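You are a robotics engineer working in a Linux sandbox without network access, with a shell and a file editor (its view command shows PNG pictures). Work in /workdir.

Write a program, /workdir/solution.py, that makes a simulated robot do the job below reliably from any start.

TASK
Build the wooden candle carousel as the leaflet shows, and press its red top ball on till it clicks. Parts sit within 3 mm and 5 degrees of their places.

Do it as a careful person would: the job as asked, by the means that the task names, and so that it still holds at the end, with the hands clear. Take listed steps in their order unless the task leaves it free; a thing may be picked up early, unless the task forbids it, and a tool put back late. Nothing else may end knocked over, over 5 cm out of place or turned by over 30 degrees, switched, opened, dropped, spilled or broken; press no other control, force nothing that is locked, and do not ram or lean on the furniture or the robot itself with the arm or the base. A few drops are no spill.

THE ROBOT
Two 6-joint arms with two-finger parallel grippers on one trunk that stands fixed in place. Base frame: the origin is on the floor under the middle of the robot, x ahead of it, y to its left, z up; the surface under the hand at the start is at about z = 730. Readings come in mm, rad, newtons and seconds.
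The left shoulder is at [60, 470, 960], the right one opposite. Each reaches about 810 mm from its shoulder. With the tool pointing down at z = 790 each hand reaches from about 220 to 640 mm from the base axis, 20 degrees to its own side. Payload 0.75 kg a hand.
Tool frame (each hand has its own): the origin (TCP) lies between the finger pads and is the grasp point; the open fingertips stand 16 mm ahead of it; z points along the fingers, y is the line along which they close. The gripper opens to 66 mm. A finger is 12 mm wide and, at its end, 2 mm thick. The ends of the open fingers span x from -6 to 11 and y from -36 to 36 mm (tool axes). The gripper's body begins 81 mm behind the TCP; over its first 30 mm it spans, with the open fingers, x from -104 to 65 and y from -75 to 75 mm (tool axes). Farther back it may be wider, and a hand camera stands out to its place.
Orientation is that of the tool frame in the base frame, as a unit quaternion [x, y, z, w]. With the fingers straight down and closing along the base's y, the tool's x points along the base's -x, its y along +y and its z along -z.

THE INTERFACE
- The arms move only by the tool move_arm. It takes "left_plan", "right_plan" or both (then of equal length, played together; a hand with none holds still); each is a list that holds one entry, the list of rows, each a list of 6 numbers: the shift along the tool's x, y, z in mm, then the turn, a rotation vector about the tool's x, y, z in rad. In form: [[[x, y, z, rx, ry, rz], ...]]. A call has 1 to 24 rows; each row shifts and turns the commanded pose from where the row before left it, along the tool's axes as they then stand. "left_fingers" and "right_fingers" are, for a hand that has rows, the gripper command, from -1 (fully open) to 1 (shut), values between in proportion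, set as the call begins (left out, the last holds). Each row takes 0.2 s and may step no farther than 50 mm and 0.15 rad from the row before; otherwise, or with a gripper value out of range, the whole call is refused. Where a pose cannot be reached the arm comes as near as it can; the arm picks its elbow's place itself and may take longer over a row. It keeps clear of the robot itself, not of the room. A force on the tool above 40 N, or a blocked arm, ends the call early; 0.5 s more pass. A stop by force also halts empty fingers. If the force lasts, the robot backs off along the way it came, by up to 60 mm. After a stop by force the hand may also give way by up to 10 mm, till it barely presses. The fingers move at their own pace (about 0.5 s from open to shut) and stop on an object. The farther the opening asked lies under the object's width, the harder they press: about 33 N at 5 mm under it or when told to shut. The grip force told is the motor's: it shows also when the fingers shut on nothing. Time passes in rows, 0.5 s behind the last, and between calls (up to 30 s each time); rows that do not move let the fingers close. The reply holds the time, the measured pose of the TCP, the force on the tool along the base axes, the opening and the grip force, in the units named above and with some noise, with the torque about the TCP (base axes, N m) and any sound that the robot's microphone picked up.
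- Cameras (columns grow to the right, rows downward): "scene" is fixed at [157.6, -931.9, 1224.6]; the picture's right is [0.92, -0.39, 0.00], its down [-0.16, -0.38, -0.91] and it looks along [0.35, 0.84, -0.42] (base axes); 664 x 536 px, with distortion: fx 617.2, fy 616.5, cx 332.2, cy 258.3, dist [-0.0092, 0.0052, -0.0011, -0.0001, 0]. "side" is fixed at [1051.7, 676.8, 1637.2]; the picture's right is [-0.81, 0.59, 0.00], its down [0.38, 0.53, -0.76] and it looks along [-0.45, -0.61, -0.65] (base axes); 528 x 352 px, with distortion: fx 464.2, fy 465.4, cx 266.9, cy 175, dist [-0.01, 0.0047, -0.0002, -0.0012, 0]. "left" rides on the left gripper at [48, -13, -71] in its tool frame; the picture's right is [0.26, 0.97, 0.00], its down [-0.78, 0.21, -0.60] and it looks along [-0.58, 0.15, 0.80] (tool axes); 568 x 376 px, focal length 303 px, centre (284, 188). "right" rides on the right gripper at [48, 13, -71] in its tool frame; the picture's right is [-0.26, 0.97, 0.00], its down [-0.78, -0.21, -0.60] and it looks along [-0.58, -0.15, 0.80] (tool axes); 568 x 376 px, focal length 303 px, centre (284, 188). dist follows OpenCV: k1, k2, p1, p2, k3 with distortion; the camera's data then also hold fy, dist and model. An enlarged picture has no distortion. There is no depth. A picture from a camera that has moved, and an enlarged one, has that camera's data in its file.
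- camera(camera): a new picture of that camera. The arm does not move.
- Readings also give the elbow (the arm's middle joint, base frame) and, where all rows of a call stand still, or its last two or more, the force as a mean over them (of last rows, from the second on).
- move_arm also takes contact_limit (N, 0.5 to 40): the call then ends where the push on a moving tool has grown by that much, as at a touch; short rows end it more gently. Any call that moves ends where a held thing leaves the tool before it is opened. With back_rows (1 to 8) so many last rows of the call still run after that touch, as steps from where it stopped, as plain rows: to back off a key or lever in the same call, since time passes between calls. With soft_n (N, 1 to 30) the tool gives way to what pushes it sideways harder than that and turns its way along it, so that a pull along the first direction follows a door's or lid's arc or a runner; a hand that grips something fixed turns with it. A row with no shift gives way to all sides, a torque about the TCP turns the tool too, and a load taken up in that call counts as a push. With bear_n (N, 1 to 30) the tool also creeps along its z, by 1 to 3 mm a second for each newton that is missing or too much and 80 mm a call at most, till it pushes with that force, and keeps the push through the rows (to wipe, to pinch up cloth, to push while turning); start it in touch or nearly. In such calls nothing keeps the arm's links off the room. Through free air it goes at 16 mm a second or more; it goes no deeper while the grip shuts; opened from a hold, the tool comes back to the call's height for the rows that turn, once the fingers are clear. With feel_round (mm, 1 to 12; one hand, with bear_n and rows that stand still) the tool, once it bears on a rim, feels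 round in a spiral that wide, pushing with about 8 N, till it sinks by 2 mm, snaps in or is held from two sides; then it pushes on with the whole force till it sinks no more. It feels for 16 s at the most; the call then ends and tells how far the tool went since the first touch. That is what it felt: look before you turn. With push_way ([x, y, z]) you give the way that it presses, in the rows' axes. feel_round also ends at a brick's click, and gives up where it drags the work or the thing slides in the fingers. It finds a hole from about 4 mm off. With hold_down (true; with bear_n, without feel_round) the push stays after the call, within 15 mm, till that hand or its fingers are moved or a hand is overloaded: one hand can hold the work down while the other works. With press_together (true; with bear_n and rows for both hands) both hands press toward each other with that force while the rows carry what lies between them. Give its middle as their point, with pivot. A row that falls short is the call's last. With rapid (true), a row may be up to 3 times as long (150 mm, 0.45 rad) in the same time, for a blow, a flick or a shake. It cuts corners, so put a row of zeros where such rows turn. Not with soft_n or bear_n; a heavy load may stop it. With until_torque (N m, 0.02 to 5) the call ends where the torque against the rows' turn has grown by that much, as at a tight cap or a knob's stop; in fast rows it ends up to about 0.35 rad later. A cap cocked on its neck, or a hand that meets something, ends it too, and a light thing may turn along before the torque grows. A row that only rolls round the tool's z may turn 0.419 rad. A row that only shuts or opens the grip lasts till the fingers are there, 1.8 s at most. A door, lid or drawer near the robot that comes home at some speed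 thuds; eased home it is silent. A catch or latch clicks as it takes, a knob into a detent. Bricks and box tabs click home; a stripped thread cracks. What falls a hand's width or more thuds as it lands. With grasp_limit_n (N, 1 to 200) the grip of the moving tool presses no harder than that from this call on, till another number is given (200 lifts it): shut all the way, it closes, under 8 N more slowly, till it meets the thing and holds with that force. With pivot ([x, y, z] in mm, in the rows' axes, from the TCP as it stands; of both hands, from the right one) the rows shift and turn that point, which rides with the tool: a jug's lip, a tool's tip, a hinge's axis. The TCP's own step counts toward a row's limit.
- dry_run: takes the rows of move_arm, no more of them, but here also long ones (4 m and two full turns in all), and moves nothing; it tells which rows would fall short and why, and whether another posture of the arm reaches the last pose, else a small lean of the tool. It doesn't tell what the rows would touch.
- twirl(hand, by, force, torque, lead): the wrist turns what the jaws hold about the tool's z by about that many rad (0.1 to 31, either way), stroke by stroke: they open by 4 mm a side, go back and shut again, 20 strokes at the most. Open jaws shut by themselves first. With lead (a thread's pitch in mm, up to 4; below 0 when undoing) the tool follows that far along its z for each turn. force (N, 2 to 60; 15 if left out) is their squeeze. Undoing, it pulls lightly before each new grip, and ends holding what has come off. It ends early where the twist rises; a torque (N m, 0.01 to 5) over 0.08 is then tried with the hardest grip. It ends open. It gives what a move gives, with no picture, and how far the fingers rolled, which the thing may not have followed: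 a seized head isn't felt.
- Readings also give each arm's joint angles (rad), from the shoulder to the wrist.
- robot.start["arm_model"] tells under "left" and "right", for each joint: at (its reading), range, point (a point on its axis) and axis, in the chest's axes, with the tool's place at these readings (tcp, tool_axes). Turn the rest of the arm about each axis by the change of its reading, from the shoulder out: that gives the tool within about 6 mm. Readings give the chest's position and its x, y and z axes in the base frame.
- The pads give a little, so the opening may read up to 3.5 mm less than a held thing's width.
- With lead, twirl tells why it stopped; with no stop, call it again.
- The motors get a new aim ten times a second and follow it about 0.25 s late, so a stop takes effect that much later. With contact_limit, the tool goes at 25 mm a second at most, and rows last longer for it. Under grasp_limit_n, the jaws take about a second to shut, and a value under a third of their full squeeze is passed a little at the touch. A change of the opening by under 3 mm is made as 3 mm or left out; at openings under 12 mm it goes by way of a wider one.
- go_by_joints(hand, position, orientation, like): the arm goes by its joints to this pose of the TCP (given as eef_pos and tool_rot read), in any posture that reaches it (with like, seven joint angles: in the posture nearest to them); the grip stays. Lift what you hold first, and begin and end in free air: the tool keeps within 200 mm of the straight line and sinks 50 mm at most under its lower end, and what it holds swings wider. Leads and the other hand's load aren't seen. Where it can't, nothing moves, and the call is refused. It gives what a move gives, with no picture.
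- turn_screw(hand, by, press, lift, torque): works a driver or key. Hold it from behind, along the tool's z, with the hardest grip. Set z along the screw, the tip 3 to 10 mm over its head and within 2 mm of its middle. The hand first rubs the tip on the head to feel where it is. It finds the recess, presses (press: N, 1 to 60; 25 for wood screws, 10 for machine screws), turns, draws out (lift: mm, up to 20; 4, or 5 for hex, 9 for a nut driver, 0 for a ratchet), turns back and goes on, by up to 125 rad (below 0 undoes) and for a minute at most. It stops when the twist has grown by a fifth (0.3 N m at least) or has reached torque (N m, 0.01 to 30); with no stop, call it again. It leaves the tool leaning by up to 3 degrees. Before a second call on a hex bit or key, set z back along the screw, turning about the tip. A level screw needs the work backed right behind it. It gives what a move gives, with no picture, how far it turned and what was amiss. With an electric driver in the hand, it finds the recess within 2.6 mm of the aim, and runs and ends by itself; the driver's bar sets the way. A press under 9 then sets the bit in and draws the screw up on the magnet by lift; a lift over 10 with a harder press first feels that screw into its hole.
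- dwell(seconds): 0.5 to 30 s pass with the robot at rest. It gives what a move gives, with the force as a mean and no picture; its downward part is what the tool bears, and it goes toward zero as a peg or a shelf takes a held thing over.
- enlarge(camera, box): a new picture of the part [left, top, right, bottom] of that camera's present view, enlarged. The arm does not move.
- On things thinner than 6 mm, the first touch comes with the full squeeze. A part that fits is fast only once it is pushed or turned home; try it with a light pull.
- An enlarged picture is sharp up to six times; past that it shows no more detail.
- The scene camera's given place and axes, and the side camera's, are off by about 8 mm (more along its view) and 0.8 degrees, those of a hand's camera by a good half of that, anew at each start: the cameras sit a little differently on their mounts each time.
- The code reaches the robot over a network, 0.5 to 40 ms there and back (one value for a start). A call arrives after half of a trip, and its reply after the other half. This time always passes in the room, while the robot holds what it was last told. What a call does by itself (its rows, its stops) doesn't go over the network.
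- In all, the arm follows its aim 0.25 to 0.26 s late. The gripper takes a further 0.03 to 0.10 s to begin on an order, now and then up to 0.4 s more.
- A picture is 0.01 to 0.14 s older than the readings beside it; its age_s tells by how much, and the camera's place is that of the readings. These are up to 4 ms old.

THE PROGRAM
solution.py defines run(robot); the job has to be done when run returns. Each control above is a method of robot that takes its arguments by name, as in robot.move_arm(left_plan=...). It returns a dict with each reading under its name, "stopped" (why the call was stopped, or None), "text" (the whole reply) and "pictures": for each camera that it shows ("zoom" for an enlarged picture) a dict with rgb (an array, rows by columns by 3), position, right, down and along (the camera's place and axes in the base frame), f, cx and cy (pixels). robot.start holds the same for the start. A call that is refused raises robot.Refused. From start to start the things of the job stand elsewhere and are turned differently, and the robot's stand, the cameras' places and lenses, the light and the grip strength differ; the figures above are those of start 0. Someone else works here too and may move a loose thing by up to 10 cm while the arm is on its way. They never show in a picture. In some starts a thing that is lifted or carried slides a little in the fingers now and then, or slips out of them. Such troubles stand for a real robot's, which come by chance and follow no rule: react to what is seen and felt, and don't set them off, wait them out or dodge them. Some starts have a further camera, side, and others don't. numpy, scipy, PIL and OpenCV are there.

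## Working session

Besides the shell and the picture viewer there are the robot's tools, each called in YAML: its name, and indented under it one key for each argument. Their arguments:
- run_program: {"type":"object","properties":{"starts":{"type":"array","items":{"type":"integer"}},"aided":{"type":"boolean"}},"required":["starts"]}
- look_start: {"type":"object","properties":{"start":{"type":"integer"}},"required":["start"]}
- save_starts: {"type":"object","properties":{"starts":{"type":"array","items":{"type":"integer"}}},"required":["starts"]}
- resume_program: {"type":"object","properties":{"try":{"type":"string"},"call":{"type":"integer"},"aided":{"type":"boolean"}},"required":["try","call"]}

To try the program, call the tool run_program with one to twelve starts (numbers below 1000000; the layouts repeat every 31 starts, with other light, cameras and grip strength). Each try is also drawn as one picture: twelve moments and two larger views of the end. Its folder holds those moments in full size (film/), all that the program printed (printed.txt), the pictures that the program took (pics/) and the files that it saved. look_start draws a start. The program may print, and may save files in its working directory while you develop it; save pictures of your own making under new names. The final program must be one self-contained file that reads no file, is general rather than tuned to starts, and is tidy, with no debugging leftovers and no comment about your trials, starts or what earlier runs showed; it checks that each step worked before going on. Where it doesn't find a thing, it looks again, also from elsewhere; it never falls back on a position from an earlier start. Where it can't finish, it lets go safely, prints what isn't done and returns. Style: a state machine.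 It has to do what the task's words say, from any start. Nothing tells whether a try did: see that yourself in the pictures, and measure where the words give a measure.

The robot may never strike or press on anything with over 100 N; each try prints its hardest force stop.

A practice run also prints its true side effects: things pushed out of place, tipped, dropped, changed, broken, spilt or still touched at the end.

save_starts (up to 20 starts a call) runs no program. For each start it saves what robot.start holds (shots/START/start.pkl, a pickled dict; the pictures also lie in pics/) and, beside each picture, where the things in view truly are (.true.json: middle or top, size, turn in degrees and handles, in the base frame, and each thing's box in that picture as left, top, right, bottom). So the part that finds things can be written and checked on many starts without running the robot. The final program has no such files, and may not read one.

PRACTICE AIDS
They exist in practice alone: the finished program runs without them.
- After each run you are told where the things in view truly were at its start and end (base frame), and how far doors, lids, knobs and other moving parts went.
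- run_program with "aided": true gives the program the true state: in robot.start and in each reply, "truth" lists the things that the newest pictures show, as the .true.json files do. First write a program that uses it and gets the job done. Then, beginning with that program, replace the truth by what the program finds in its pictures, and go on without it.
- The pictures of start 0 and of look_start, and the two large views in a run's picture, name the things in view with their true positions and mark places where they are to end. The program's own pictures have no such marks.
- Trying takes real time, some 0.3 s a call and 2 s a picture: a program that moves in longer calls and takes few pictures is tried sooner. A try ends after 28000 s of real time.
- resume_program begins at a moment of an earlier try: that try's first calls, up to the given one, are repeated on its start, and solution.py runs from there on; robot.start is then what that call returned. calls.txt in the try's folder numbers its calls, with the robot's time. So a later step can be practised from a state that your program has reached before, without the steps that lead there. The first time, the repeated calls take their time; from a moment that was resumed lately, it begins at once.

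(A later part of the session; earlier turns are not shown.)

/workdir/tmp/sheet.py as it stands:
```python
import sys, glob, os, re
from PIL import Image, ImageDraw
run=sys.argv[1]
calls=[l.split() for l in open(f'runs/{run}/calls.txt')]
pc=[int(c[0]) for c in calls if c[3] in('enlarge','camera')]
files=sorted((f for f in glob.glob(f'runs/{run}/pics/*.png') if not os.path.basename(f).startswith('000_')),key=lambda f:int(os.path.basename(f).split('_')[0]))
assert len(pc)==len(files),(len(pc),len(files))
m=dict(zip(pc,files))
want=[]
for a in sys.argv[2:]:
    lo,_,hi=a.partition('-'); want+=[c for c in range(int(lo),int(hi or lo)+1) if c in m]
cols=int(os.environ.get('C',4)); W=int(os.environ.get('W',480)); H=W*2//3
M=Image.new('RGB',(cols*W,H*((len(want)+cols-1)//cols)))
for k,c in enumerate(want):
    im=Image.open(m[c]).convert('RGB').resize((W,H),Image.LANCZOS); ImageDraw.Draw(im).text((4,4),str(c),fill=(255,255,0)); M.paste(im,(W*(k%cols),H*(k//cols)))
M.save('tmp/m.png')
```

View /workdir/tmp/m.png

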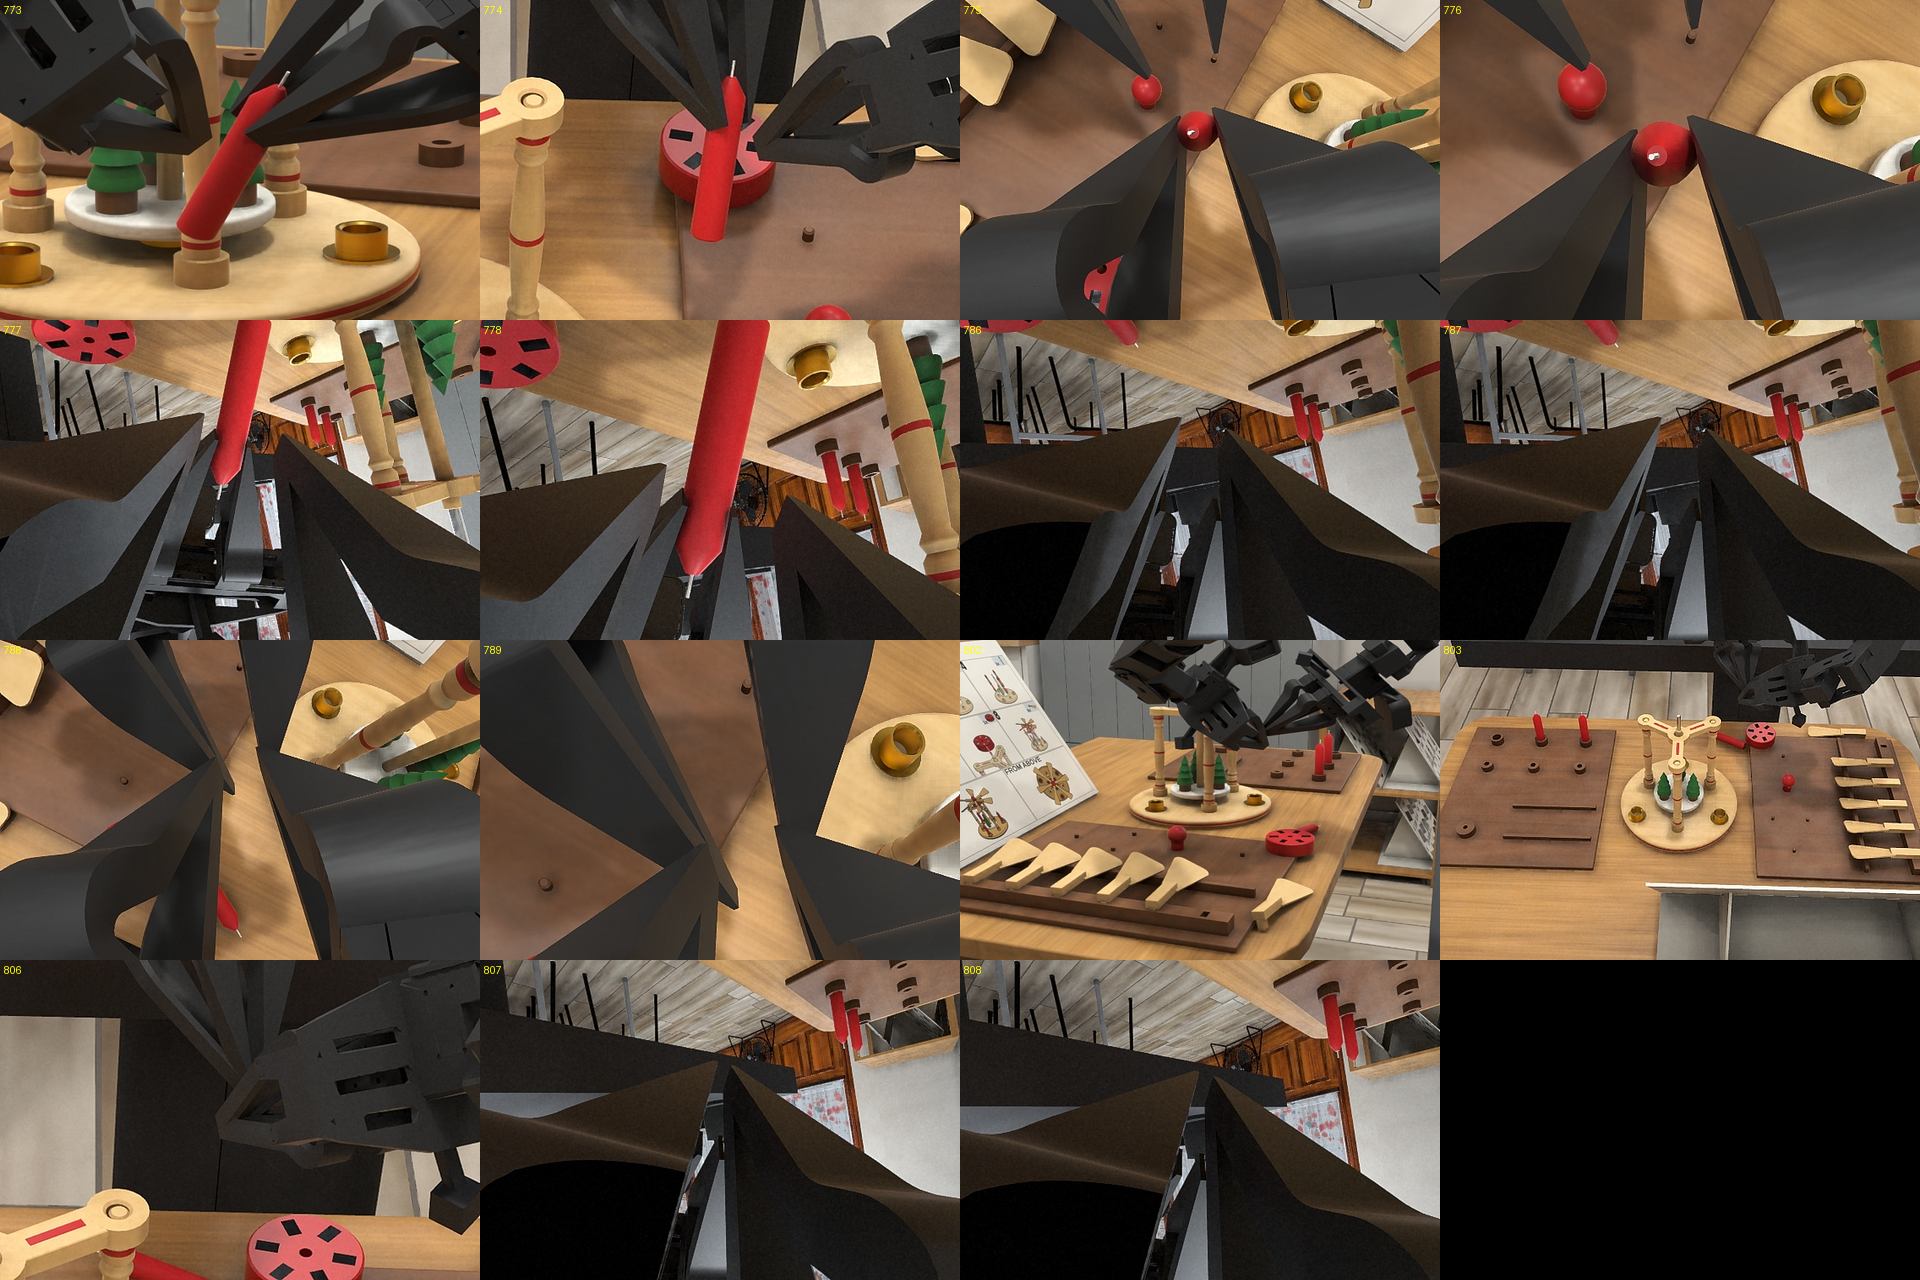

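```bash
cd /workdir && sed -n 1,150p dev/i_plan.py; sed -n 275,331p dev/i_plan.py
```

```text
# ---------------------------------------------------------------- what goes where, and how it is held

class Place:
    """Where a part belongs: its pose on the thing that bears it, and the heights over it at which it threads in."""

    def __init__(self, kind, host, T, *gates):
        self.kind, self.host, self.T, self.gates, self.depth = kind, host, T, gates, gates[0]


PLACES = ([Place("turntable", "base", stood(0, 0, 17.8, 60 * DEG), 10.2)]
          + [Place("tree", "turntable", pose(polar(PEG_RING, a, 17.8)), 7.2) for a in THIRDS]
          + [Place("post", "base", pose(polar(SOCKET_RING, a, 18.45)), 9.6) for a in THIRDS]
          + [Place("frame", "base", stood(0, 0, 152.9), 45.4, 18.7, 9.6)]
          + [Place("candle", "base", pose(polar(CUP_RING, a + np.pi, 16.25)), 12.75) for a in THIRDS]
          + [Place("hub", "turntable", stood(0, 0, 153.8, -30 * DEG), 26.7)]
          + [Place("vane", "hub", spin(a) @ stood(SLOT_RING, 0, 18), 11.4) for a in SIXTHS]
          + [Place("ball", "hub", stood(0, 0, 19.4), 7.3)])
HOVER, STAND_OFF, LIFT = 16.0, 42.0, 30.0      # over a place, short of a grasp, and out of a holder
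PLAY = 12.0                                    # how much wider than a part the fingers open
HANDOVER_COST, TURNING_COST, DETOUR_COST = 5.0, 2.0, 25.0
# Ways to take a part: the cost, the fingers' play, the degrees by which they come askew, and the mm by which they stop short.
PLAIN_PICKS = [(0, PLAY, 0, 0), (1.5, 7, 0, 0)]
RACKED_PICKS = PLAIN_PICKS + [(2, PLAY, 1.3, 0), (15, PLAY, 2.8, 0)]
VANE_PICKS = RACKED_PICKS + [(2, 11, 14, 0), (3.5, 8, 20, 0), (5, 9, 27, 0)]
FALLEN_PICKS = PLAIN_PICKS + [(2, 15, 12, 0), (3, 19, 24, 0), (3.5, 9, 0, 3), (4.5, 13, 12, 3), (5, 24, 36, 0), (5.5, 17, 24, 3), (7, 22, 36, 3)]
ORIENTATIONS = Rotation.random(500, random_state=0).as_matrix()


class Grasps:
    """The ways to hold a kind of part: poses of the tool in its frame, apart from the turns that repeat its shape."""

    def __init__(self, kind, spots, tilts, reaches, sides=24, slant=0):
        """Each spot is (x, z, roll about x, width, cost); the tips go past it by one of the reaches.

        A round part is tried from so many sides. Fingers that tilt less than the slant hold it less well,
        and a rolled grasp serves only to pick a fallen part up."""
        shape, repeats = SHAPES[kind], LOOKS[kind][2] or sides
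        self.turns = spin(np.arange(repeats) * 2 * np.pi / repeats)
        round_spot = spots[0][0] == 0
        k, tilt, reach, offset, flip = grid(range(len(spots)), np.multiply(tilts, DEG), reaches,
                                            np.arange(0, 360 / repeats, 15 if round_spot else 360) * DEG, [0] if round_spot else [0, np.pi])
        x, z, roll, self.width, cost = np.array(spots, float)[k].T
        self.pad = np.column_stack([PAD_X + 0 * x, 0 * x, TIP - reach])
        aim = axis_turn(0, roll * DEG) @ axis_turn(1, np.pi + tilt)
        self.T = spin(offset) @ pose(np.c_[x, 0 * x, z], aim) @ spin(flip) @ pose(-self.pad)
        self.cost = cost + 0.25 * tilt ** 2 + 0.2 * (max(reaches) - reach) + 1.5 * (abs(tilt) < slant * DEG)
        skin = cKDTree(shape.skin)
        for i, T in enumerate(self.T):
            for back, extra in ((0, 3), (10, PLAY), (20, PLAY), (35, PLAY)):
                points = apply(T, hand_points(self.width[i] + extra) - back * Z)
                if (skin.query(points)[0] - HAND_SPHERES[:, 3]).min() < 0.3:
                    self.cost[i] = np.inf
            local = apply(inv(T), shape.skin)          # what stands out beside the gripped faces must not come between the fingers
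            wider = local[abs(local[:, 1]) > self.width[i] / 2 + 0.35]
            if (cdist(wider, hand_points(self.width[i])) - HAND_SPHERES[:, 3]).min(initial=np.inf) < 1.2:
                self.cost[i] = np.inf
        keep = np.isfinite(self.cost)
        self.T, self.width, self.pad, self.cost = self.T[keep], self.width[keep], self.pad[keep], self.cost[keep]
        self.fitting_cost = np.where(roll[keep] == 0, self.cost, np.inf)


TILTS, ALL_ROUND = np.arange(-105, 106, 15), np.arange(-180, 180, 15)
GRASPS = {
    "turntable": Grasps("turntable", [(0, 135, 0, 10, 0), (0, 90, 0, 10, 0.2)], TILTS, [8]),
    "tree": Grasps("tree", [(0, 23.5, 0, 20.2, 0), (0, 34.5, 0, 18, 1.0)], ALL_ROUND, [6]),
    "post": Grasps("post", [(0, 126, 0, 14.1, 0), (0, 72, 0, 14.3, 0.3)], ALL_ROUND, [8, 4]),
    "frame": Grasps("frame", [(27, 5, 0, 15.8, 0), (37, 5, 0, 15.8, 0.4)], ALL_ROUND, [5, 1.5]),
    "candle": Grasps("candle", [(0, 50, 0, 13.9, 0), (0, 57, 0, 13.9, 0.2), (0, 32, 0, 13.9, 0.5)], np.arange(-90, 91, 7.5), [8, 4], 72),
    "hub": Grasps("hub", [(0, 10, 0, 54, 0)], ALL_ROUND, [6, 3], slant=25),
    "vane": Grasps("vane", [(25, 4.7, 0, 12.2, 0), (20, 4.7, 0, 12.2, 0), (14, 4.7, 0, 12.2, 0), (5, 4.7, 0, 12.2, 0.7),
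                            (3, 6.2, 0, 12.2, 4), (20, 4.7, 90, 9.4, 4)], np.r_[ALL_ROUND, 37.5, -37.5], [4.7, 1]),
    "ball": Grasps("ball", [(0, 21.4, 0, 21.8, 0), (0, 6, 0, 14.1, 2)], np.arange(-135, 136, 15), [6, 3]),
}


def crowding(gap):
    """The cost of working with so little room (mm)."""
    with np.errstate(divide="ignore"):
        return np.where(gap > 1.2, 4 / gap + 14 / gap ** 2, np.inf)


def work_cost(space, tools, widths, rise, play=PLAY):
    """The cost of working at each pose of the tool, from which it also backs off and rises."""
    arm, shape = space.arm, tools.shape[:-2]
    tools, widths = tools.reshape(-1, 4, 4), np.broadcast_to(widths, shape).ravel()
    ways = [tools @ pose(-back * Z) for back in (0, 15, STAND_OFF)] + [shifted(tools, share * rise * Z) for share in (0.4, 1)]
    q = arm.solve(np.array(ways))
    cost = arm.strain(q).max(0)
    cost[~(abs(q - q[0]).max((0, 2)) < 0.8)] = np.inf
    gap = np.full(len(cost), np.inf)
    for width in np.unique(widths):
        for postures, slack in zip(q, (0, 0.5, 3, 0, 1)):
            some = np.isfinite(cost) & (widths == width) & (gap > 1.2)
            if some.any():
                gap[some] = np.minimum(gap[some], space.clearance(postures[some], min(width + play, OPEN)) - slack)
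    return (cost + crowding(gap)).reshape(shape)


def hemmed_in(space, tools):
    """Whether a hand that has backed off from each of these poses can get away neither upward nor backward."""
    off = tools @ pose(-STAND_OFF * Z)
    q = space.arm.solve(np.array([[shifted(off, far * Z), off @ pose(-far * Z)] for far in (35, 70)]))
    return space.clearance(np.nan_to_num(q), 30).min(0).max(0) < 10


def best_stroke(room, rotor, angle):
    """How to turn a rotor by as much of an angle as one stroke can: the angle, and the hold on it or on what it bears."""
    handles = room.built("vane") or [rotor] if rotor.name == "hub" else room.built("ball") * room.clicked + [rotor]
    shares = np.linspace(0, 1, int(abs(angle) / (22 * DEG)) + 2)[1:]
    best = (np.inf, 0, None)
    for arm in room.arms:
        fixed = Space(room, arm, [rotor, *room.riders(rotor)], False)
        for part in handles:
            grasps = GRASPS[part.name]
            tools = part.T @ grasps.turns @ grasps.T[:, None]
            costs = work_cost(Space(room, arm, [part], False), tools, grasps.width[:, None], 0) + grasps.cost[:, None]
            i, k = np.unravel_index(np.argsort(costs, None)[:min(150, np.isfinite(costs).sum())], costs.shape)
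            cost, before = costs[i, k], arm.solve(tools[i, k])
            for share in shares if len(i) else ():
                turned = nudged(tools[i, k], np.r_[0, 0, 0, angle * share * Z], rotor.p)
                q = arm.solve(turned)
                cost = np.where(abs(q - before).max(1) < 0.9, np.maximum(cost, work_cost(fixed, turned, grasps.width[i], 0)), np.inf)
                before, n = q, np.argmin(cost)
                best = min(best, (cost[n] + 8 * (1 - share), angle * share, Hold(arm, part, i[n], k[n])), key=first)
    return best[1:]


PARTED, SADDLE = 7.0, np.array([-16.6, 0, 4.7])     # fingers so far apart ride on a ball whose middle lies there


def best_press(room, ball):
    """The hand, and its pose, in which the lower edges of the parted fingers ride on the ball."""
    tilt, azimuth = grid(np.array([62, 68, 74]) * DEG, np.arange(36) * 10 * DEG)
    middle, best = apply(ball.T, 21.4 * Z), (np.inf, None, None)
    tools = pose(middle, axis_turn(2, azimuth) @ axis_turn(1, np.pi + tilt)) @ pose(-SADDLE)
    for arm in room.arms:
        costs = work_cost(Space(room, arm, [ball], False), tools, PARTED, 25, 0) + 3 * abs(tilt - 68 * DEG)
        for k in np.flatnonzero(np.isfinite(costs)):
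            q = arm.solve(tools[k])
            lean = arm.lean(q, -31 * Z, middle)
            best = min(best, (costs[k] + arm.strain(q + lean) + 15 * np.linalg.norm(lean), arm, tools[k]), key=first)
    note("press plan", best[0])  #dev
    if best[1] is None:
        raise Setback("no way to press the ball")
    return best[1:]


def tumbling(room, kind, point):
                    i = hold.index
                    best = min(best, (cost + self.final[arm][i], hold, self.angle[arm][i]), (cost + detour, hold, 0), key=first)
                    starts[arm, i] = min(starts.get((arm, i), (np.inf,)), (cost + self.grasps.cost[i], hold), key=first)
        cost, hold, _, onward = self.best_handover(starts.values(), best[0])
        return best if hold is None else (cost, hold, self.angle[onward.arm][onward.index])

    def best_handover(self, starts, limit):
        """The cheapest way under a limit from one of the holds, each with its cost, by way of the other hand.

        Returns the cost, the first hold, the posture in which it offers the part, and the second hold."""
        best, tries = (limit, None, None, None), 0
        pairs = [(cost + HANDOVER_COST + final, hold, j) for cost, hold in starts
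                 for j, final in enumerate(self.final[self.room.other(hold.arm)]) if final < np.inf]
        for cost, hold, j in sorted(pairs, key=first):
            if cost + 2.5 > best[0] or tries > (10 if best[1] else 80):
                break
            poses = inv(hold.T) @ self.grasps.turns @ self.grasps.T[j]
            gaps = self.hand_gaps(hold.width + 6, poses, min(self.grasps.width[j] + PLAY, OPEN))
            ks = [k for k in np.argsort(-gaps)[:8] if gaps[k] > 2.5]
            if ks and cost + 1 + crowding(gaps.max()) < best[0]:
                tries += 1
                extra, q, n = self.meeting(hold, poses[ks], crowding(gaps[ks]))
                best = min(best, (cost + extra, hold, q, Hold(self.room.other(hold.arm), hold.part, j, ks[n])), key=first)
        return best

    @staticmethod
    def hand_gaps(width, poses, other_width):
        """The least gap between a hand and another at each pose in its frame, also as either one backs off."""
        gaps, own = np.full(len(poses), np.inf), hand_points(width)
        for own_back, back in ((0, 0), (0, 15), (0, STAND_OFF), (15, 0), (STAND_OFF, 0)):
            for k in np.flatnonzero(gaps > 1.2):
                apart = cdist(apply(poses[k], hand_points(other_width) - back * Z), own - own_back * Z)
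                gaps[k] = min(gaps[k], (apart - HAND_SPHERES[:, 3] - HAND_SPHERES[:, 3:4]).min() - (own_back + back) / 12)
        return gaps

    def meeting(self, hold, takes, extra):
        """The cost of the best posture in which to offer a part, that posture, and which of the taker's poses suits it."""
        giver, taker = hold.arm, self.room.other(hold.arm)
        if giver not in self.offers:
            spots = self.room.base.p + np.column_stack(grid([-140, -70], [-130, 0, 130], [110, 180, 290]))
            offers = (pose(spots[:, None], ORIENTATIONS) @ pose(-TIP * Z)).reshape(-1, 4, 4)
            cost = work_cost(self.spaces[giver], offers, 20, 0) + (offers[:, 2, 3] - TABLE) / 250
            self.offers[giver] = offers[cost < 3.5], cost[cost < 3.5]
        offers, cost = self.offers[giver]
        tools = offers[:, None] @ takes
        cost = cost[:, None] + extra
        guess = cost + taker.strain(taker.solve(tools))
        m, n = np.unravel_index(np.argsort(guess, None)[:min(80, np.isfinite(guess).sum())], guess.shape)
        if not len(m):
            return np.inf, None, 0
        q, limbs = giver.solve(offers[m]), slice(len(HAND_SPHERES) - 14, None)
        apart = np.linalg.norm(giver.points(q, 30)[:, limbs, None] - taker.points(taker.solve(tools[m, n]), 30)[:, None, limbs], axis=-1)
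        gap = np.minimum((apart - RADII[limbs, None] - RADII[limbs]).min((1, 2)),
                         self.spaces[giver].clearance(q, 30, apply(inv(hold.T), hold.part.shape.skin[::6])))
        total = cost[m, n] + work_cost(self.spaces[taker], tools[m, n], 20, 0) + crowding((gap - 8) / 2)
        k = np.argmin(total)
        return total[k], q[k], n[k]
```

```bash
cd /workdir && cat dev/e_arm.py
```

```text
# ---------------------------------------------------------------- the arms

SHOULDERS = {"left": np.array([60.0, 470, 960]), "right": np.array([60.0, -470, 960])}
TIP, PAD_X, OPEN = 16.0, 3.5, 66.0      # fingertips ahead of the TCP, their middle beside it, widest opening


def finger_section(depth):
    """A finger's extent at a depth behind its tip: along x, and outward from the tip's inner face."""
    return (np.interp(depth, [0, 66, 89], [-1.4, -28.5, -20]), np.interp(depth, [0, 48, 66, 89], [8.4, 18, 27.5, 20]),
            0.11 * depth, np.interp(depth, [0, 46, 76], [1.6, 23, 27.5]))


def finger_shape(side):
    """The front of a finger as its own camera sees it."""
    sections = [(depth, finger_section(depth)) for depth in (0, 40)]
    shape = Shape().solid([(x, side * y, 14.5 - depth) for depth, s in sections for x in s[:2] for y in s[2:]], BLACK)
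    shape.edges = shape.edges[shape.edges[:, 2] > -24]
    shape.edges[:, 13] = OUTLINE
    return shape.done()


def hand_spheres():
    """Spheres (x, y, z, radius) that fill the shut hand, and the way each one moves as the fingers open."""
    rows = []
    for depth in (1, 3.5, 6.5, 10, 14.5, 20, 27, 36, 48, 62, 78):
        x0, x1, y0, y1 = finger_section(depth)
        r = (y1 - y0) / 2
        for x in np.linspace(x0 + 0.8 * r, x1 - 0.8 * r, 4 if depth < 7 or depth > 50 else 3):
            rows += [(x, side * (y0 + r), TIP - depth, r, side) for side in (-1, 1)]
    rows += [(21, side * 24, -53, 6.5, side) for side in (-1, 1)]
    rows += [(x, y, -87, 16, 0) for x in (-8, 8) for y in np.linspace(-63, 63, 7)]
    rows += [(x, side * y, z, r, 0) for side in (-1, 1) for x, y, z, r in
             [(-26, 18, -100, 16), (22, 16, -96, 14), (52, 16, -86, 13), (-80, 8, -120, 21), (-97, 8, -110, 20)]]
    rows += [(-10, 0, -120, 30, 0), (-52, 0, -122, 20, 0), (0, 0, -160, 40, 0), (0, 0, -200, 40, 0)]
    return np.array(rows)


HAND_SPHERES = hand_spheres()
FOREARM_STOPS, UPPER_ARM_STOPS = np.linspace(0, 0.85, 7)[:, None], np.linspace(0, 0.8, 5)[:, None]
RADII = np.r_[HAND_SPHERES[:, 3], [36] * len(FOREARM_STOPS), [48] * len(UPPER_ARM_STOPS)]
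STIFFNESS = np.array([100, 240, 280, 60, 190, 30])                # of the joints, in N m a rad
PLAY_OF_JOINTS = np.array([3.1, 12.3, 5.3, 3.4, 4.4, 4.5]) / 1000   # half of each one's dead band, unloaded
JITTER = np.repeat([0.8, 0.0025], 3)                              # of the pose at which the motors aim
JOINT_SETS = np.column_stack(grid(*[[0, 1]] * 6))[1:]
LOCAL_SPREAD = np.array([0.9, 0.9, 0.9, 0.003, 0.003, 0.003])    # what the calibration leaves unexplained


def hand_points(width):
    return HAND_SPHERES[:, :3] + np.outer(HAND_SPHERES[:, 4], Y) * width / 2


def picture_pose(picture):
    R = Rotation.from_matrix(np.c_[picture["right"], picture["down"], picture["along"]]).as_matrix()
    return pose(picture["position"], R)


class Setback(Exception):
    """A step did not go as planned."""


class Blocked(Setback):
    """There is no way to a posture."""


class Stopped(Setback):
    """A move ended early."""

    def __init__(self, why, arm=None):
        super().__init__(why)
        self.arm = arm


class Arm:
    """One arm: where its hand truly is, and moves that allow for the friction in its joints."""

    # Calibration: joint offsets, the shift and turn of the arm's root, and those of the hand on the wrist.
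    SPREAD = np.r_[[0.02, 0.015, 0.015, 0.06, 0.03, 0.035], [15, 15, 4], [0.008] * 3, [1.0] * 3, [0.008] * 3]
    # Servo: the shift and turn of the true command from the one reckoned, and each joint's play and bias.
    SERVO_SPREAD = np.r_[[3] * 3, [0.006] * 3, [0.001, 0.003, 0.002, 0.001, 0.001, 0.001], [0.0005, 0.003, 0.002, 0.002, 0.002, 0.001]]

    def __init__(self, robot, hand, sounds):
        self.robot, self.hand, self.shoulder, self.sounds = robot, hand, SHOULDERS[hand], sounds
        self.errors, self.doubt = np.zeros(18), np.diag(self.SPREAD ** 2)
        self.outlooks = []                             # postures from which it has looked over the table
        self.touch_up = np.eye(4)                      # what the latest pictures added to the calibration
        self.read(robot.start)
        self.way = np.zeros(6)                         # which way each joint is being driven
        self.play, self.bias, self.servo_doubt = PLAY_OF_JOINTS.copy(), np.zeros(6), np.diag(self.SERVO_SPREAD ** 2)
        self.command = self.q + 0.8 * self.lead(self.q, 0)
        self.mount = inv(forward(self.shoulder, self.q)) @ picture_pose(robot.start["pictures"][hand])
        self.hold = None                               # how it holds a part
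        self.trail = np.array([self.q])                # the postures of its latest move

    @property
    def held(self):
        return self.hold and self.hold.part

    @property
    def grip(self):
        """The held part's pose in the tool's frame."""
        return inv(self.hold.T)

    def read(self, reply):
        """Takes the joint angles from a reply, sharpened by the finer reading of the tool's pose."""
        q = np.delete(reply[self.hand + "_joint angles"], 2) * MIRROR[self.hand]
        T = pose(reply[self.hand + "_eef_pos"], Rotation.from_quat(reply[self.hand + "_tool_rot"]).as_matrix())
        weight = 1 / np.repeat([0.08, 0.0007], 3)
        A = np.vstack([jacobian(self.shoulder, q) * weight[:, None], np.eye(6) / 0.0006])
        miss = step_between(forward(self.shoulder, q), T, T[:3, 3]) * weight
        self.q = q + np.linalg.lstsq(A, np.r_[miss, np.zeros(6)], rcond=None)[0]
        self.width = reply[self.hand + "_width"]
        self.sounds += re.findall(r"\b(click|snap|pop)\b", " ".join(re.findall(r"heard:.*", reply["text"])))

    # ---- where the hand is

    def model(self, q, errors):
        flange = nudged(forward(self.shoulder, q + errors[..., :6]), errors[..., 6:12], self.shoulder)
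        return flange @ pose(errors[..., 12:15], turn(errors[..., 15:]))

    def slopes(self, q, about):
        """How the tool's pose, taken about a point, changes with each calibration value."""
        varied = self.model(q, self.errors + 1e-5 * np.eye(18))
        return step_between(self.model(q, self.errors), varied, about).T / 1e-5

    @property
    def tool(self):
        return self.touch_up @ self.model(self.q, self.errors)

    def solve(self, T):
        """The joint readings at which the tool has these poses."""
        wrist = pose(self.errors[12:15], turn(self.errors[15:]))
        root = self.touch_up @ nudged(np.eye(4), self.errors[6:12], self.shoulder)
        return inverse(self.shoulder, inv(root) @ T @ inv(wrist)) - self.errors[:6]

    def strain(self, q):
        """How awkward postures are: 0 when easy, about 1 for each joint near its limit, infinite beyond."""
        wrist_out = UPPER_ARM * np.sin(q[..., 1:2] + UPPER_BEND) + FOREARM * np.sin(q[..., 1:2] + q[..., 2:3])
        room = np.concatenate([np.minimum(q - Q_MIN, Q_MAX - q) / [0.3, 0.2, 0.6, 0.5, 0.4, 0.5], wrist_out / 100 - 1.1], -1)
        with np.errstate(invalid="ignore"):
            cost = np.maximum(1 - room, 0) ** 2 @ [2, 2, 8, 2, 2, 2, 2] + 0.03 * q[..., 3] ** 2 + 0.01 * q[..., 5] ** 2
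            return np.where(np.all(room > 0.08, -1), cost, np.inf)

    def points(self, q, width):
        """The centres of the spheres that fill the arm, in one posture or many."""
        _, joints, _ = chain(self.shoulder, q + self.errors[:6])
        root, elbow, wrist = (joints[..., k:k + 1, :] + self.errors[6:9] for k in (0, 2, 3))
        hand = apply(self.touch_up @ self.model(q, self.errors), hand_points(width))
        return np.concatenate([hand, elbow + FOREARM_STOPS * (wrist - elbow), root + UPPER_ARM_STOPS * (elbow - root)], -2)

    def spheres(self):
        return np.c_[self.points(self.q, self.width), RADII]

    def camera(self):
        """The prior on the pose of the hand's camera."""
        body, about = Body(self.hand, None, self.tool @ self.mount), self.tool[:3, 3]
        J = self.slopes(self.q, about)
        prior = Prior(body, 0, 0, about)
        prior.root = np.linalg.cholesky(J @ self.doubt @ J.T + np.diag(LOCAL_SPREAD ** 2))
        return prior

    def sighted(self, prior):
        """Takes the camera's fitted pose as true for the moves that follow, and betters the calibration by it."""
        camera, before = prior.body, self.errors
        J = self.slopes(self.q, prior.about)
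        miss = step_between(self.model(self.q, self.errors) @ self.mount, camera.T, prior.about)
        surprise = miss @ np.linalg.solve(J @ self.doubt @ J.T + np.diag(LOCAL_SPREAD ** 2), miss)
        sighting(self, camera, miss, surprise)  #dev
        self.doubt = self.doubt * np.clip(surprise / 25, 1, 4)
        expected = J @ self.doubt @ J.T + np.diag(LOCAL_SPREAD ** 2)
        gain = self.doubt @ J.T @ np.linalg.inv(expected)
        for _ in range(3):
            miss = step_between(self.model(self.q, self.errors) @ self.mount, camera.T, prior.about)
            self.errors = before + gain @ (miss + J @ (self.errors - before))
        self.doubt = self.doubt - gain @ (expected - camera.spread) @ gain.T + np.diag((0.015 * self.SPREAD) ** 2)
        self.touch_up = camera.T @ inv(self.model(self.q, self.errors) @ self.mount)

    # ---- moves

    def lead(self, q, way):
        """How far the command must lie from each joint to drive it this way, or with 0 to leave it at rest."""
        T, points, axes = chain(self.shoulder, q)
        weights = [(7.8, (points[1] + points[2]) / 2, 2), (6.9, (points[2] + points[3]) / 2, 3), (2.9, points[3], 4),
                   (7.4, apply(T, [-15, 0, -115]), 6)]
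        load = sum(w * np.cross(axes, points - p)[:, 2] * (np.arange(6) < n) for w, p, n in weights) / 1000
        return way * (self.play + abs(load) * [0, 0.001, 0.0007, 0, 0, 0]) - load * [0, 0.0031, 0.0013, 0.011, 0.0035, 0] + self.bias

    def learn(self, driven):
        """Betters the servo's values by where the driven joints have come to."""
        J = jacobian(self.shoulder, self.command)
        to_joints = np.linalg.inv(J)
        about_shoulder = np.eye(6)
        about_shoulder[:3, 3:] = np.cross(np.eye(3), forward(self.shoulder, self.command)[:3, 3] - self.shoulder).T
        H = np.c_[to_joints @ about_shoulder, -np.diag(self.way), -np.eye(6)]
        noise = (to_joints * JITTER ** 2) @ to_joints.T + 1e-6 * np.eye(6)
        miss = (self.q + self.lead(self.q, self.way) - self.command)[driven]
        expected = (H @ self.servo_doubt @ H.T + noise)[np.ix_(driven, driven)]
        if miss @ np.linalg.solve(expected, miss) < 60:
            gain = self.servo_doubt @ H[driven].T @ np.linalg.inv(expected)
            change = gain @ miss
            self.command, self.play, self.bias = self.command + H[:, :6] @ change[:6], self.play + change[6:12], self.bias + change[12:]
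            self.servo_doubt = self.servo_doubt - gain @ expected @ gain.T
        self.servo_doubt += np.diag((0.05 * self.SERVO_SPREAD) ** 2)

    def send(self, commands, **options):
        """Takes the command through these joint angles, one row each."""
        for k in range(0, len(commands), 24):
            batch = commands[k:k + 24]
            poses = forward(self.shoulder, np.vstack([self.command, batch]))
            steps = inv(poses[:-1]) @ poses[1:]
            rows = np.c_[steps[:, :3, 3], rotvec(steps[:, :3, :3])]
            reply = self.robot.move_arm(**{self.hand + "_plan": [rows.tolist()]}, **options)
            self.read(reply)
            said(self, reply)  #dev
            self.command = batch[-1].copy()
            if reply["stopped"] or "out of reach" in reply["text"]:
                self.command, self.servo_doubt = self.q.copy(), np.diag((2 * self.SERVO_SPREAD) ** 2)
                raise Stopped(f"the {self.hand} arm stopped: {reply['stopped'] or 'out of reach'}", self)

    def follow(self, path, pace=44.0, free=True, **options):
        """Moves the joints from where they are through the given readings, at most `pace` mm a row."""
        path = np.vstack([self.q, path])
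        poses = forward(self.shoulder, path)
        between = step_between(poses[:-1], poses[1:], poses[:-1, :3, 3])
        effort = np.max([np.linalg.norm(between[:, :3], axis=1) / pace, np.linalg.norm(between[:, 3:], axis=1) / 0.11,
                         abs(np.diff(path, axis=0)).max(1) / 0.14], 0)
        along = np.r_[0, np.cumsum(effort + 1e-9)]
        stops = np.linspace(0, along[-1], int(along[-1]) + 2)
        path = np.column_stack([np.interp(stops, along, joint) for joint in path.T])
        steps = np.diff(path, axis=0)
        ways = np.sign(steps) * (abs(steps) > 0.0004 / len(steps))
        leads = np.array([self.lead(q, way) for q, way in zip(path[1:], ways)])
        slack = leads[0] - (self.command - self.q)
        commands = np.vstack([self.command + 0.8 * slack, path[1:] + leads])[int(len(steps) == 1):]
        self.trail, self.way = path, ways[-1]
        self.send(self.within_rows(commands), **options)
        logged(self, path, 1, free)  #dev
        driven = self.way * (path[-1] - path[max(len(path) - 4, 0)]) > 0.0025
        if free and driven.any():
            self.learn(driven)

    def retreat(self):
        """Goes back a little along a move that ended early."""
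        reached = np.argmin(np.linalg.norm(self.trail - self.q, axis=1))
        self.follow(self.trail[[max(reached - 1, 0), max(reached - 2, 0)]], 12.0, False)

    def within_rows(self, commands):
        """The same commands, with any step that is too long for a row split up."""
        commands = np.vstack([self.command, commands])
        poses = forward(self.shoulder, commands)
        steps = step_between(poses[:-1], poses[1:], poses[:-1, :3, 3])
        counts = np.maximum(np.linalg.norm(steps[:, :3], axis=1) / 49, np.linalg.norm(steps[:, 3:], axis=1) / 0.147)
        return np.vstack([np.linspace(a, b, int(n) + 2)[1:] for a, b, n in zip(commands, commands[1:], counts)])

    def line(self, start, goal):
        """Joint readings along the straight way between two poses of the tool."""
        step = step_between(start, goal, start[:3, 3])
        count = int(np.linalg.norm(step * [1, 1, 1, 100, 100, 100]) / 6) + 2
        return self.solve(nudged(start, np.linspace(0, 1, count)[1:, None] * step, start[:3, 3]))

    def glide(self, goal, pace=12.0, **options):
        """Moves the tool straight to a pose nearby."""
        path = self.line(self.tool, goal)
        if not np.all((path > Q_MIN - 0.04) & (path < Q_MAX + 0.04)) or abs(np.diff(np.vstack([self.q, path]), axis=0)).max() > 0.5:
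            raise Blocked(f"the {self.hand} arm cannot reach there")
        self.follow(path, pace, **options)

    def withdraw(self, goal, pace):
        """Glides to a pose nearby, or else goes as near to it as the joints allow."""
        try:
            self.glide(goal, pace)
        except Blocked:
            self.edge(goal, apply(goal, TIP * Z), False)

    def edge(self, goal, point, free=True):
        """One short move toward a pose, true at a point that rides with the tool.

        Only those joints are driven that do more good than their jitter does harm; friction holds the rest."""
        here, weight = apply(self.tool @ inv(goal), point), np.array([1, 1, 0.6, 45, 45, 45])
        J = self.slopes(self.q, here)[:, :6] * weight[:, None] * JOINT_SETS[:, None]
        low, high = np.clip(Q_MIN - self.q, -0.2, 0), np.clip(Q_MAX - self.q, 0, 0.2)
        miss, steps, cure = step_between(self.tool, goal, here) * weight, 0, np.linalg.pinv(J, 1e-3)
        for _ in range(2):
            steps = np.clip(steps + (cure @ miss[..., None])[..., 0], low, high)
            miss = step_between(self.touch_up @ self.model(self.q + steps, self.errors), goal, point) * weight
        jitter = np.sum((J @ np.linalg.inv(jacobian(self.shoulder, self.q)) * JITTER) ** 2, (1, 2))
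        doubt = np.sum(np.sum(J ** 2, 1) * (self.play * np.where(steps * self.way > 0, 0.1, 0.3)) ** 2, 1)
        best = np.argmin(np.sum(miss ** 2, 1) + 0.6 * jitter + doubt + 0.03 * JOINT_SETS.sum(1))
        self.follow([self.q + steps[best]], 8.0, free)

    def reach(self, goal, point, within):
        """Glides to a pose, and edges on while a point that rides with the tool misses its place."""
        self.glide(goal, 8.0)
        for _ in range(3):
            if np.linalg.norm(apply(self.tool @ inv(goal), point) - point) > within:
                self.edge(goal, point)

    def lean(self, q, force, point):
        """How far the command must lie beyond the joints for the hand to bear on a point with a force (N)."""
        torque = np.cross(point - forward(self.shoulder, q)[:3, 3], force)
        return jacobian(self.shoulder, q).T @ np.r_[force, torque] / 1000 / STIFFNESS

    def push(self, force, point, start=None):
        """Leans on a point with a force for a moment, as from a given pose close by or else from where it is."""
        q = self.q if start is None else self.solve(start)
        lean = q - self.q + self.lean(q, force, point + forward(self.shoulder, self.q)[:3, 3] - self.tool[:3, 3])
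        pressed = self.q + self.lead(self.q, np.clip(lean / 0.004, -1, 1)) + lean
        self.trail = np.array([self.q])
        self.send(self.within_rows(np.vstack([np.linspace(self.command, pressed, 5), pressed, pressed])))
        self.send(self.within_rows(np.linspace(pressed, self.q + self.lead(self.q, 0), 3)))

    def fingers(self, width, rows=1):
        """Sets the opening while the arm stands still; 0 shuts the fingers on what is between them."""
        self.send(np.tile(self.command, (rows, 1)), **self.opening(width))

    def opening(self, width):
        return {self.hand + "_fingers": float(np.clip(1 - 2 * width / OPEN, -1, 1))}
```

```bash
cd /workdir && cat tmp/p10.py; sed -n 1,60p dev/z_dev.py; ls runs/*/ck*hand_over.pkl | wc -l; ls runs/*/ck*hand_over.pkl | sed 's/\/ck.*//' | uniq -c | tail -30
```

```text
# old vs new plans at the saved fetch checkpoints
import sys; sys.path.insert(0,'/workdir')
from devtools import *
new=load(*ALL); old={'__name__':'sol'}
for n in ALL: exec(compile(open('/workdir/tmp/dev_049/'+n+'.py').read(),n,'exec'),old)
for run in sys.argv[1:]:
    same=0;T=[0,0]
    for f in sorted(glob.glob(f'runs/{run}/ck*_fetch.pkl')):
        r=[]
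        for n,g in enumerate((old,new)):
            job=job_from(g,f);room=job.room;kind=job.plan.part.name;t=time.time()
            c,h,a=g['Planner'](room,kind,True).best_pick([p for p in room.parts if p.name==kind and not p.place],job.spurned)
            r.append((c,h.tool,h.arm.hand,g['tilt_of'](h),h.opened));T[n]+=time.time()-t
        if abs(r[0][0]-r[1][0])<0.02 and abs(r[0][1]-r[1][1]).max()<0.2: same+=1
        else: print(' ',f[-16:],kind,[(round(float(x[0]),2),*x[2:]) for x in r],flush=True)
    print(run,'same',same,np.round(T),flush=True)


# ---- dev only
import pickle as _pk, os as _os, time as _tm, json as _js, sys as _sys, re as _re
np.set_printoptions(suppress=True, linewidth=220, precision=2)
DEV = dict(calls=0, out=None, t0=_tm.time(), sim=0.0, looks=0, cfg={})


def note(*a):
    if DEV['out']:
        print('[%d %.0fs %.0fr]' % (DEV['calls'], DEV['sim'], _tm.time() - DEV['t0']), *[np.round(np.array(x, float), 2).tolist() if isinstance(x, (float, np.floating, tuple)) else x for x in a], file=DEV['out'], flush=True)


def trace(e):
    if not isinstance(e, Setback) and DEV['out']:
        import traceback; traceback.print_exc(file=DEV['out']); DEV['out'].flush()


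def miss(A, B, about):
    return (step_between(B, A, about) * [1, 1, 1, 1 / DEG, 1 / DEG, 1 / DEG]).round(1).tolist()


def tilt_of(hold):
    T = hold.T
    return int(round(np.arctan2(np.hypot(T[0, 2], T[1, 2]), -T[2, 2]) / DEG)) * (1 if T[2, 0] > 0 else -1)


def said(arm, reply):
    if DEV['cfg'].get('raw') and reply['stopped']: note('stopped', reply['stopped'])
    extra = [l for l in reply['text'].split('\n') if l and not _re.match(r'(time_s|left_|right_|chest|truth|\w+ joints allow)', l)]
    if extra: note('said', arm.hand, extra)
    if DEV['cfg'].get('forces'): note('force', reply[arm.hand + '_wrist_force'], reply[arm.hand + '_width'])


def logged(arm, path, driven, free):
    if DEV['out']:
        with open('moves.txt', 'a') as f:
            print(HANDS.index(arm.hand), int(free), int(arm.hold is not None), *path[0], *path[-1], *arm.command, *arm.q, *(arm.way * driven), *(path[-1] - path[-2]), file=f)


def sighting(arm, camera, miss, surprise):
    if DEV['out']:
        with open('sight.txt', 'a') as f:
            print(DEV['calls'], HANDS.index(arm.hand), int(arm.hold is not None), surprise, *arm.q, *arm.way, *(camera.T @ inv(arm.mount))[:3].ravel(), *miss, *np.sqrt(np.diag(camera.spread)), file=f)


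def sketch(look):
    ims = []
    for v in look.views:
        im = np.clip(v.rgb, 0, 255).astype(np.uint8)[..., ::-1].copy()
        for c in contours([v], look.others + [look.part], look.bodies, 300):
            c.scan(4); ok = ((abs(c.offset) < 1.6) & (c.merit > 0.25)).any(1)
            for u, o in zip(c.origin, ok):
                col = ((0, 255, 0) if o else (0, 0, 255)) if c.body is look.part else ((255, 255, 0) if o else (255, 0, 255))
                cv2.circle(im, tuple((u * 16).astype(int)), 16, col, -1, cv2.LINE_AA, 4)
        cv2.putText(im, v.camera.name, (3, 14), 0, 0.5, (0, 255, 255), 1)
        ims.append(cv2.resize(im, (568, 376), interpolation=cv2.INTER_AREA))
    while len(ims) % 3: ims.append(ims[0] * 0)
    return np.vstack([np.hstack(ims[k:k + 3]) for k in range(0, len(ims), 3)])

72
      1 runs/021_start3
      2 runs/024_start17
      5 runs/032_start2
      5 runs/033_start31
      1 runs/033_start34
      2 runs/034_start36
      6 runs/034_start50
      2 runs/037_start32
      3 runs/037_start40
      2 runs/044_start1
      1 runs/044_start35
      3 runs/044_start69
      3 runs/045_start35
      1 runs/047_start48
      6 runs/047_start62
      4 runs/047_start66
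      5 runs/049_start22
      2 runs/049_start23
      8 runs/049_start24
      2 runs/049_start25
      3 runs/049_start26
      4 runs/049_start27
      1 runs/055_start1002
```

```bash
cd /workdir && ./py tmp/sheet.py 056_start51 904-909 923-928 939-942 1006-1009
```

```text
(no output)
```

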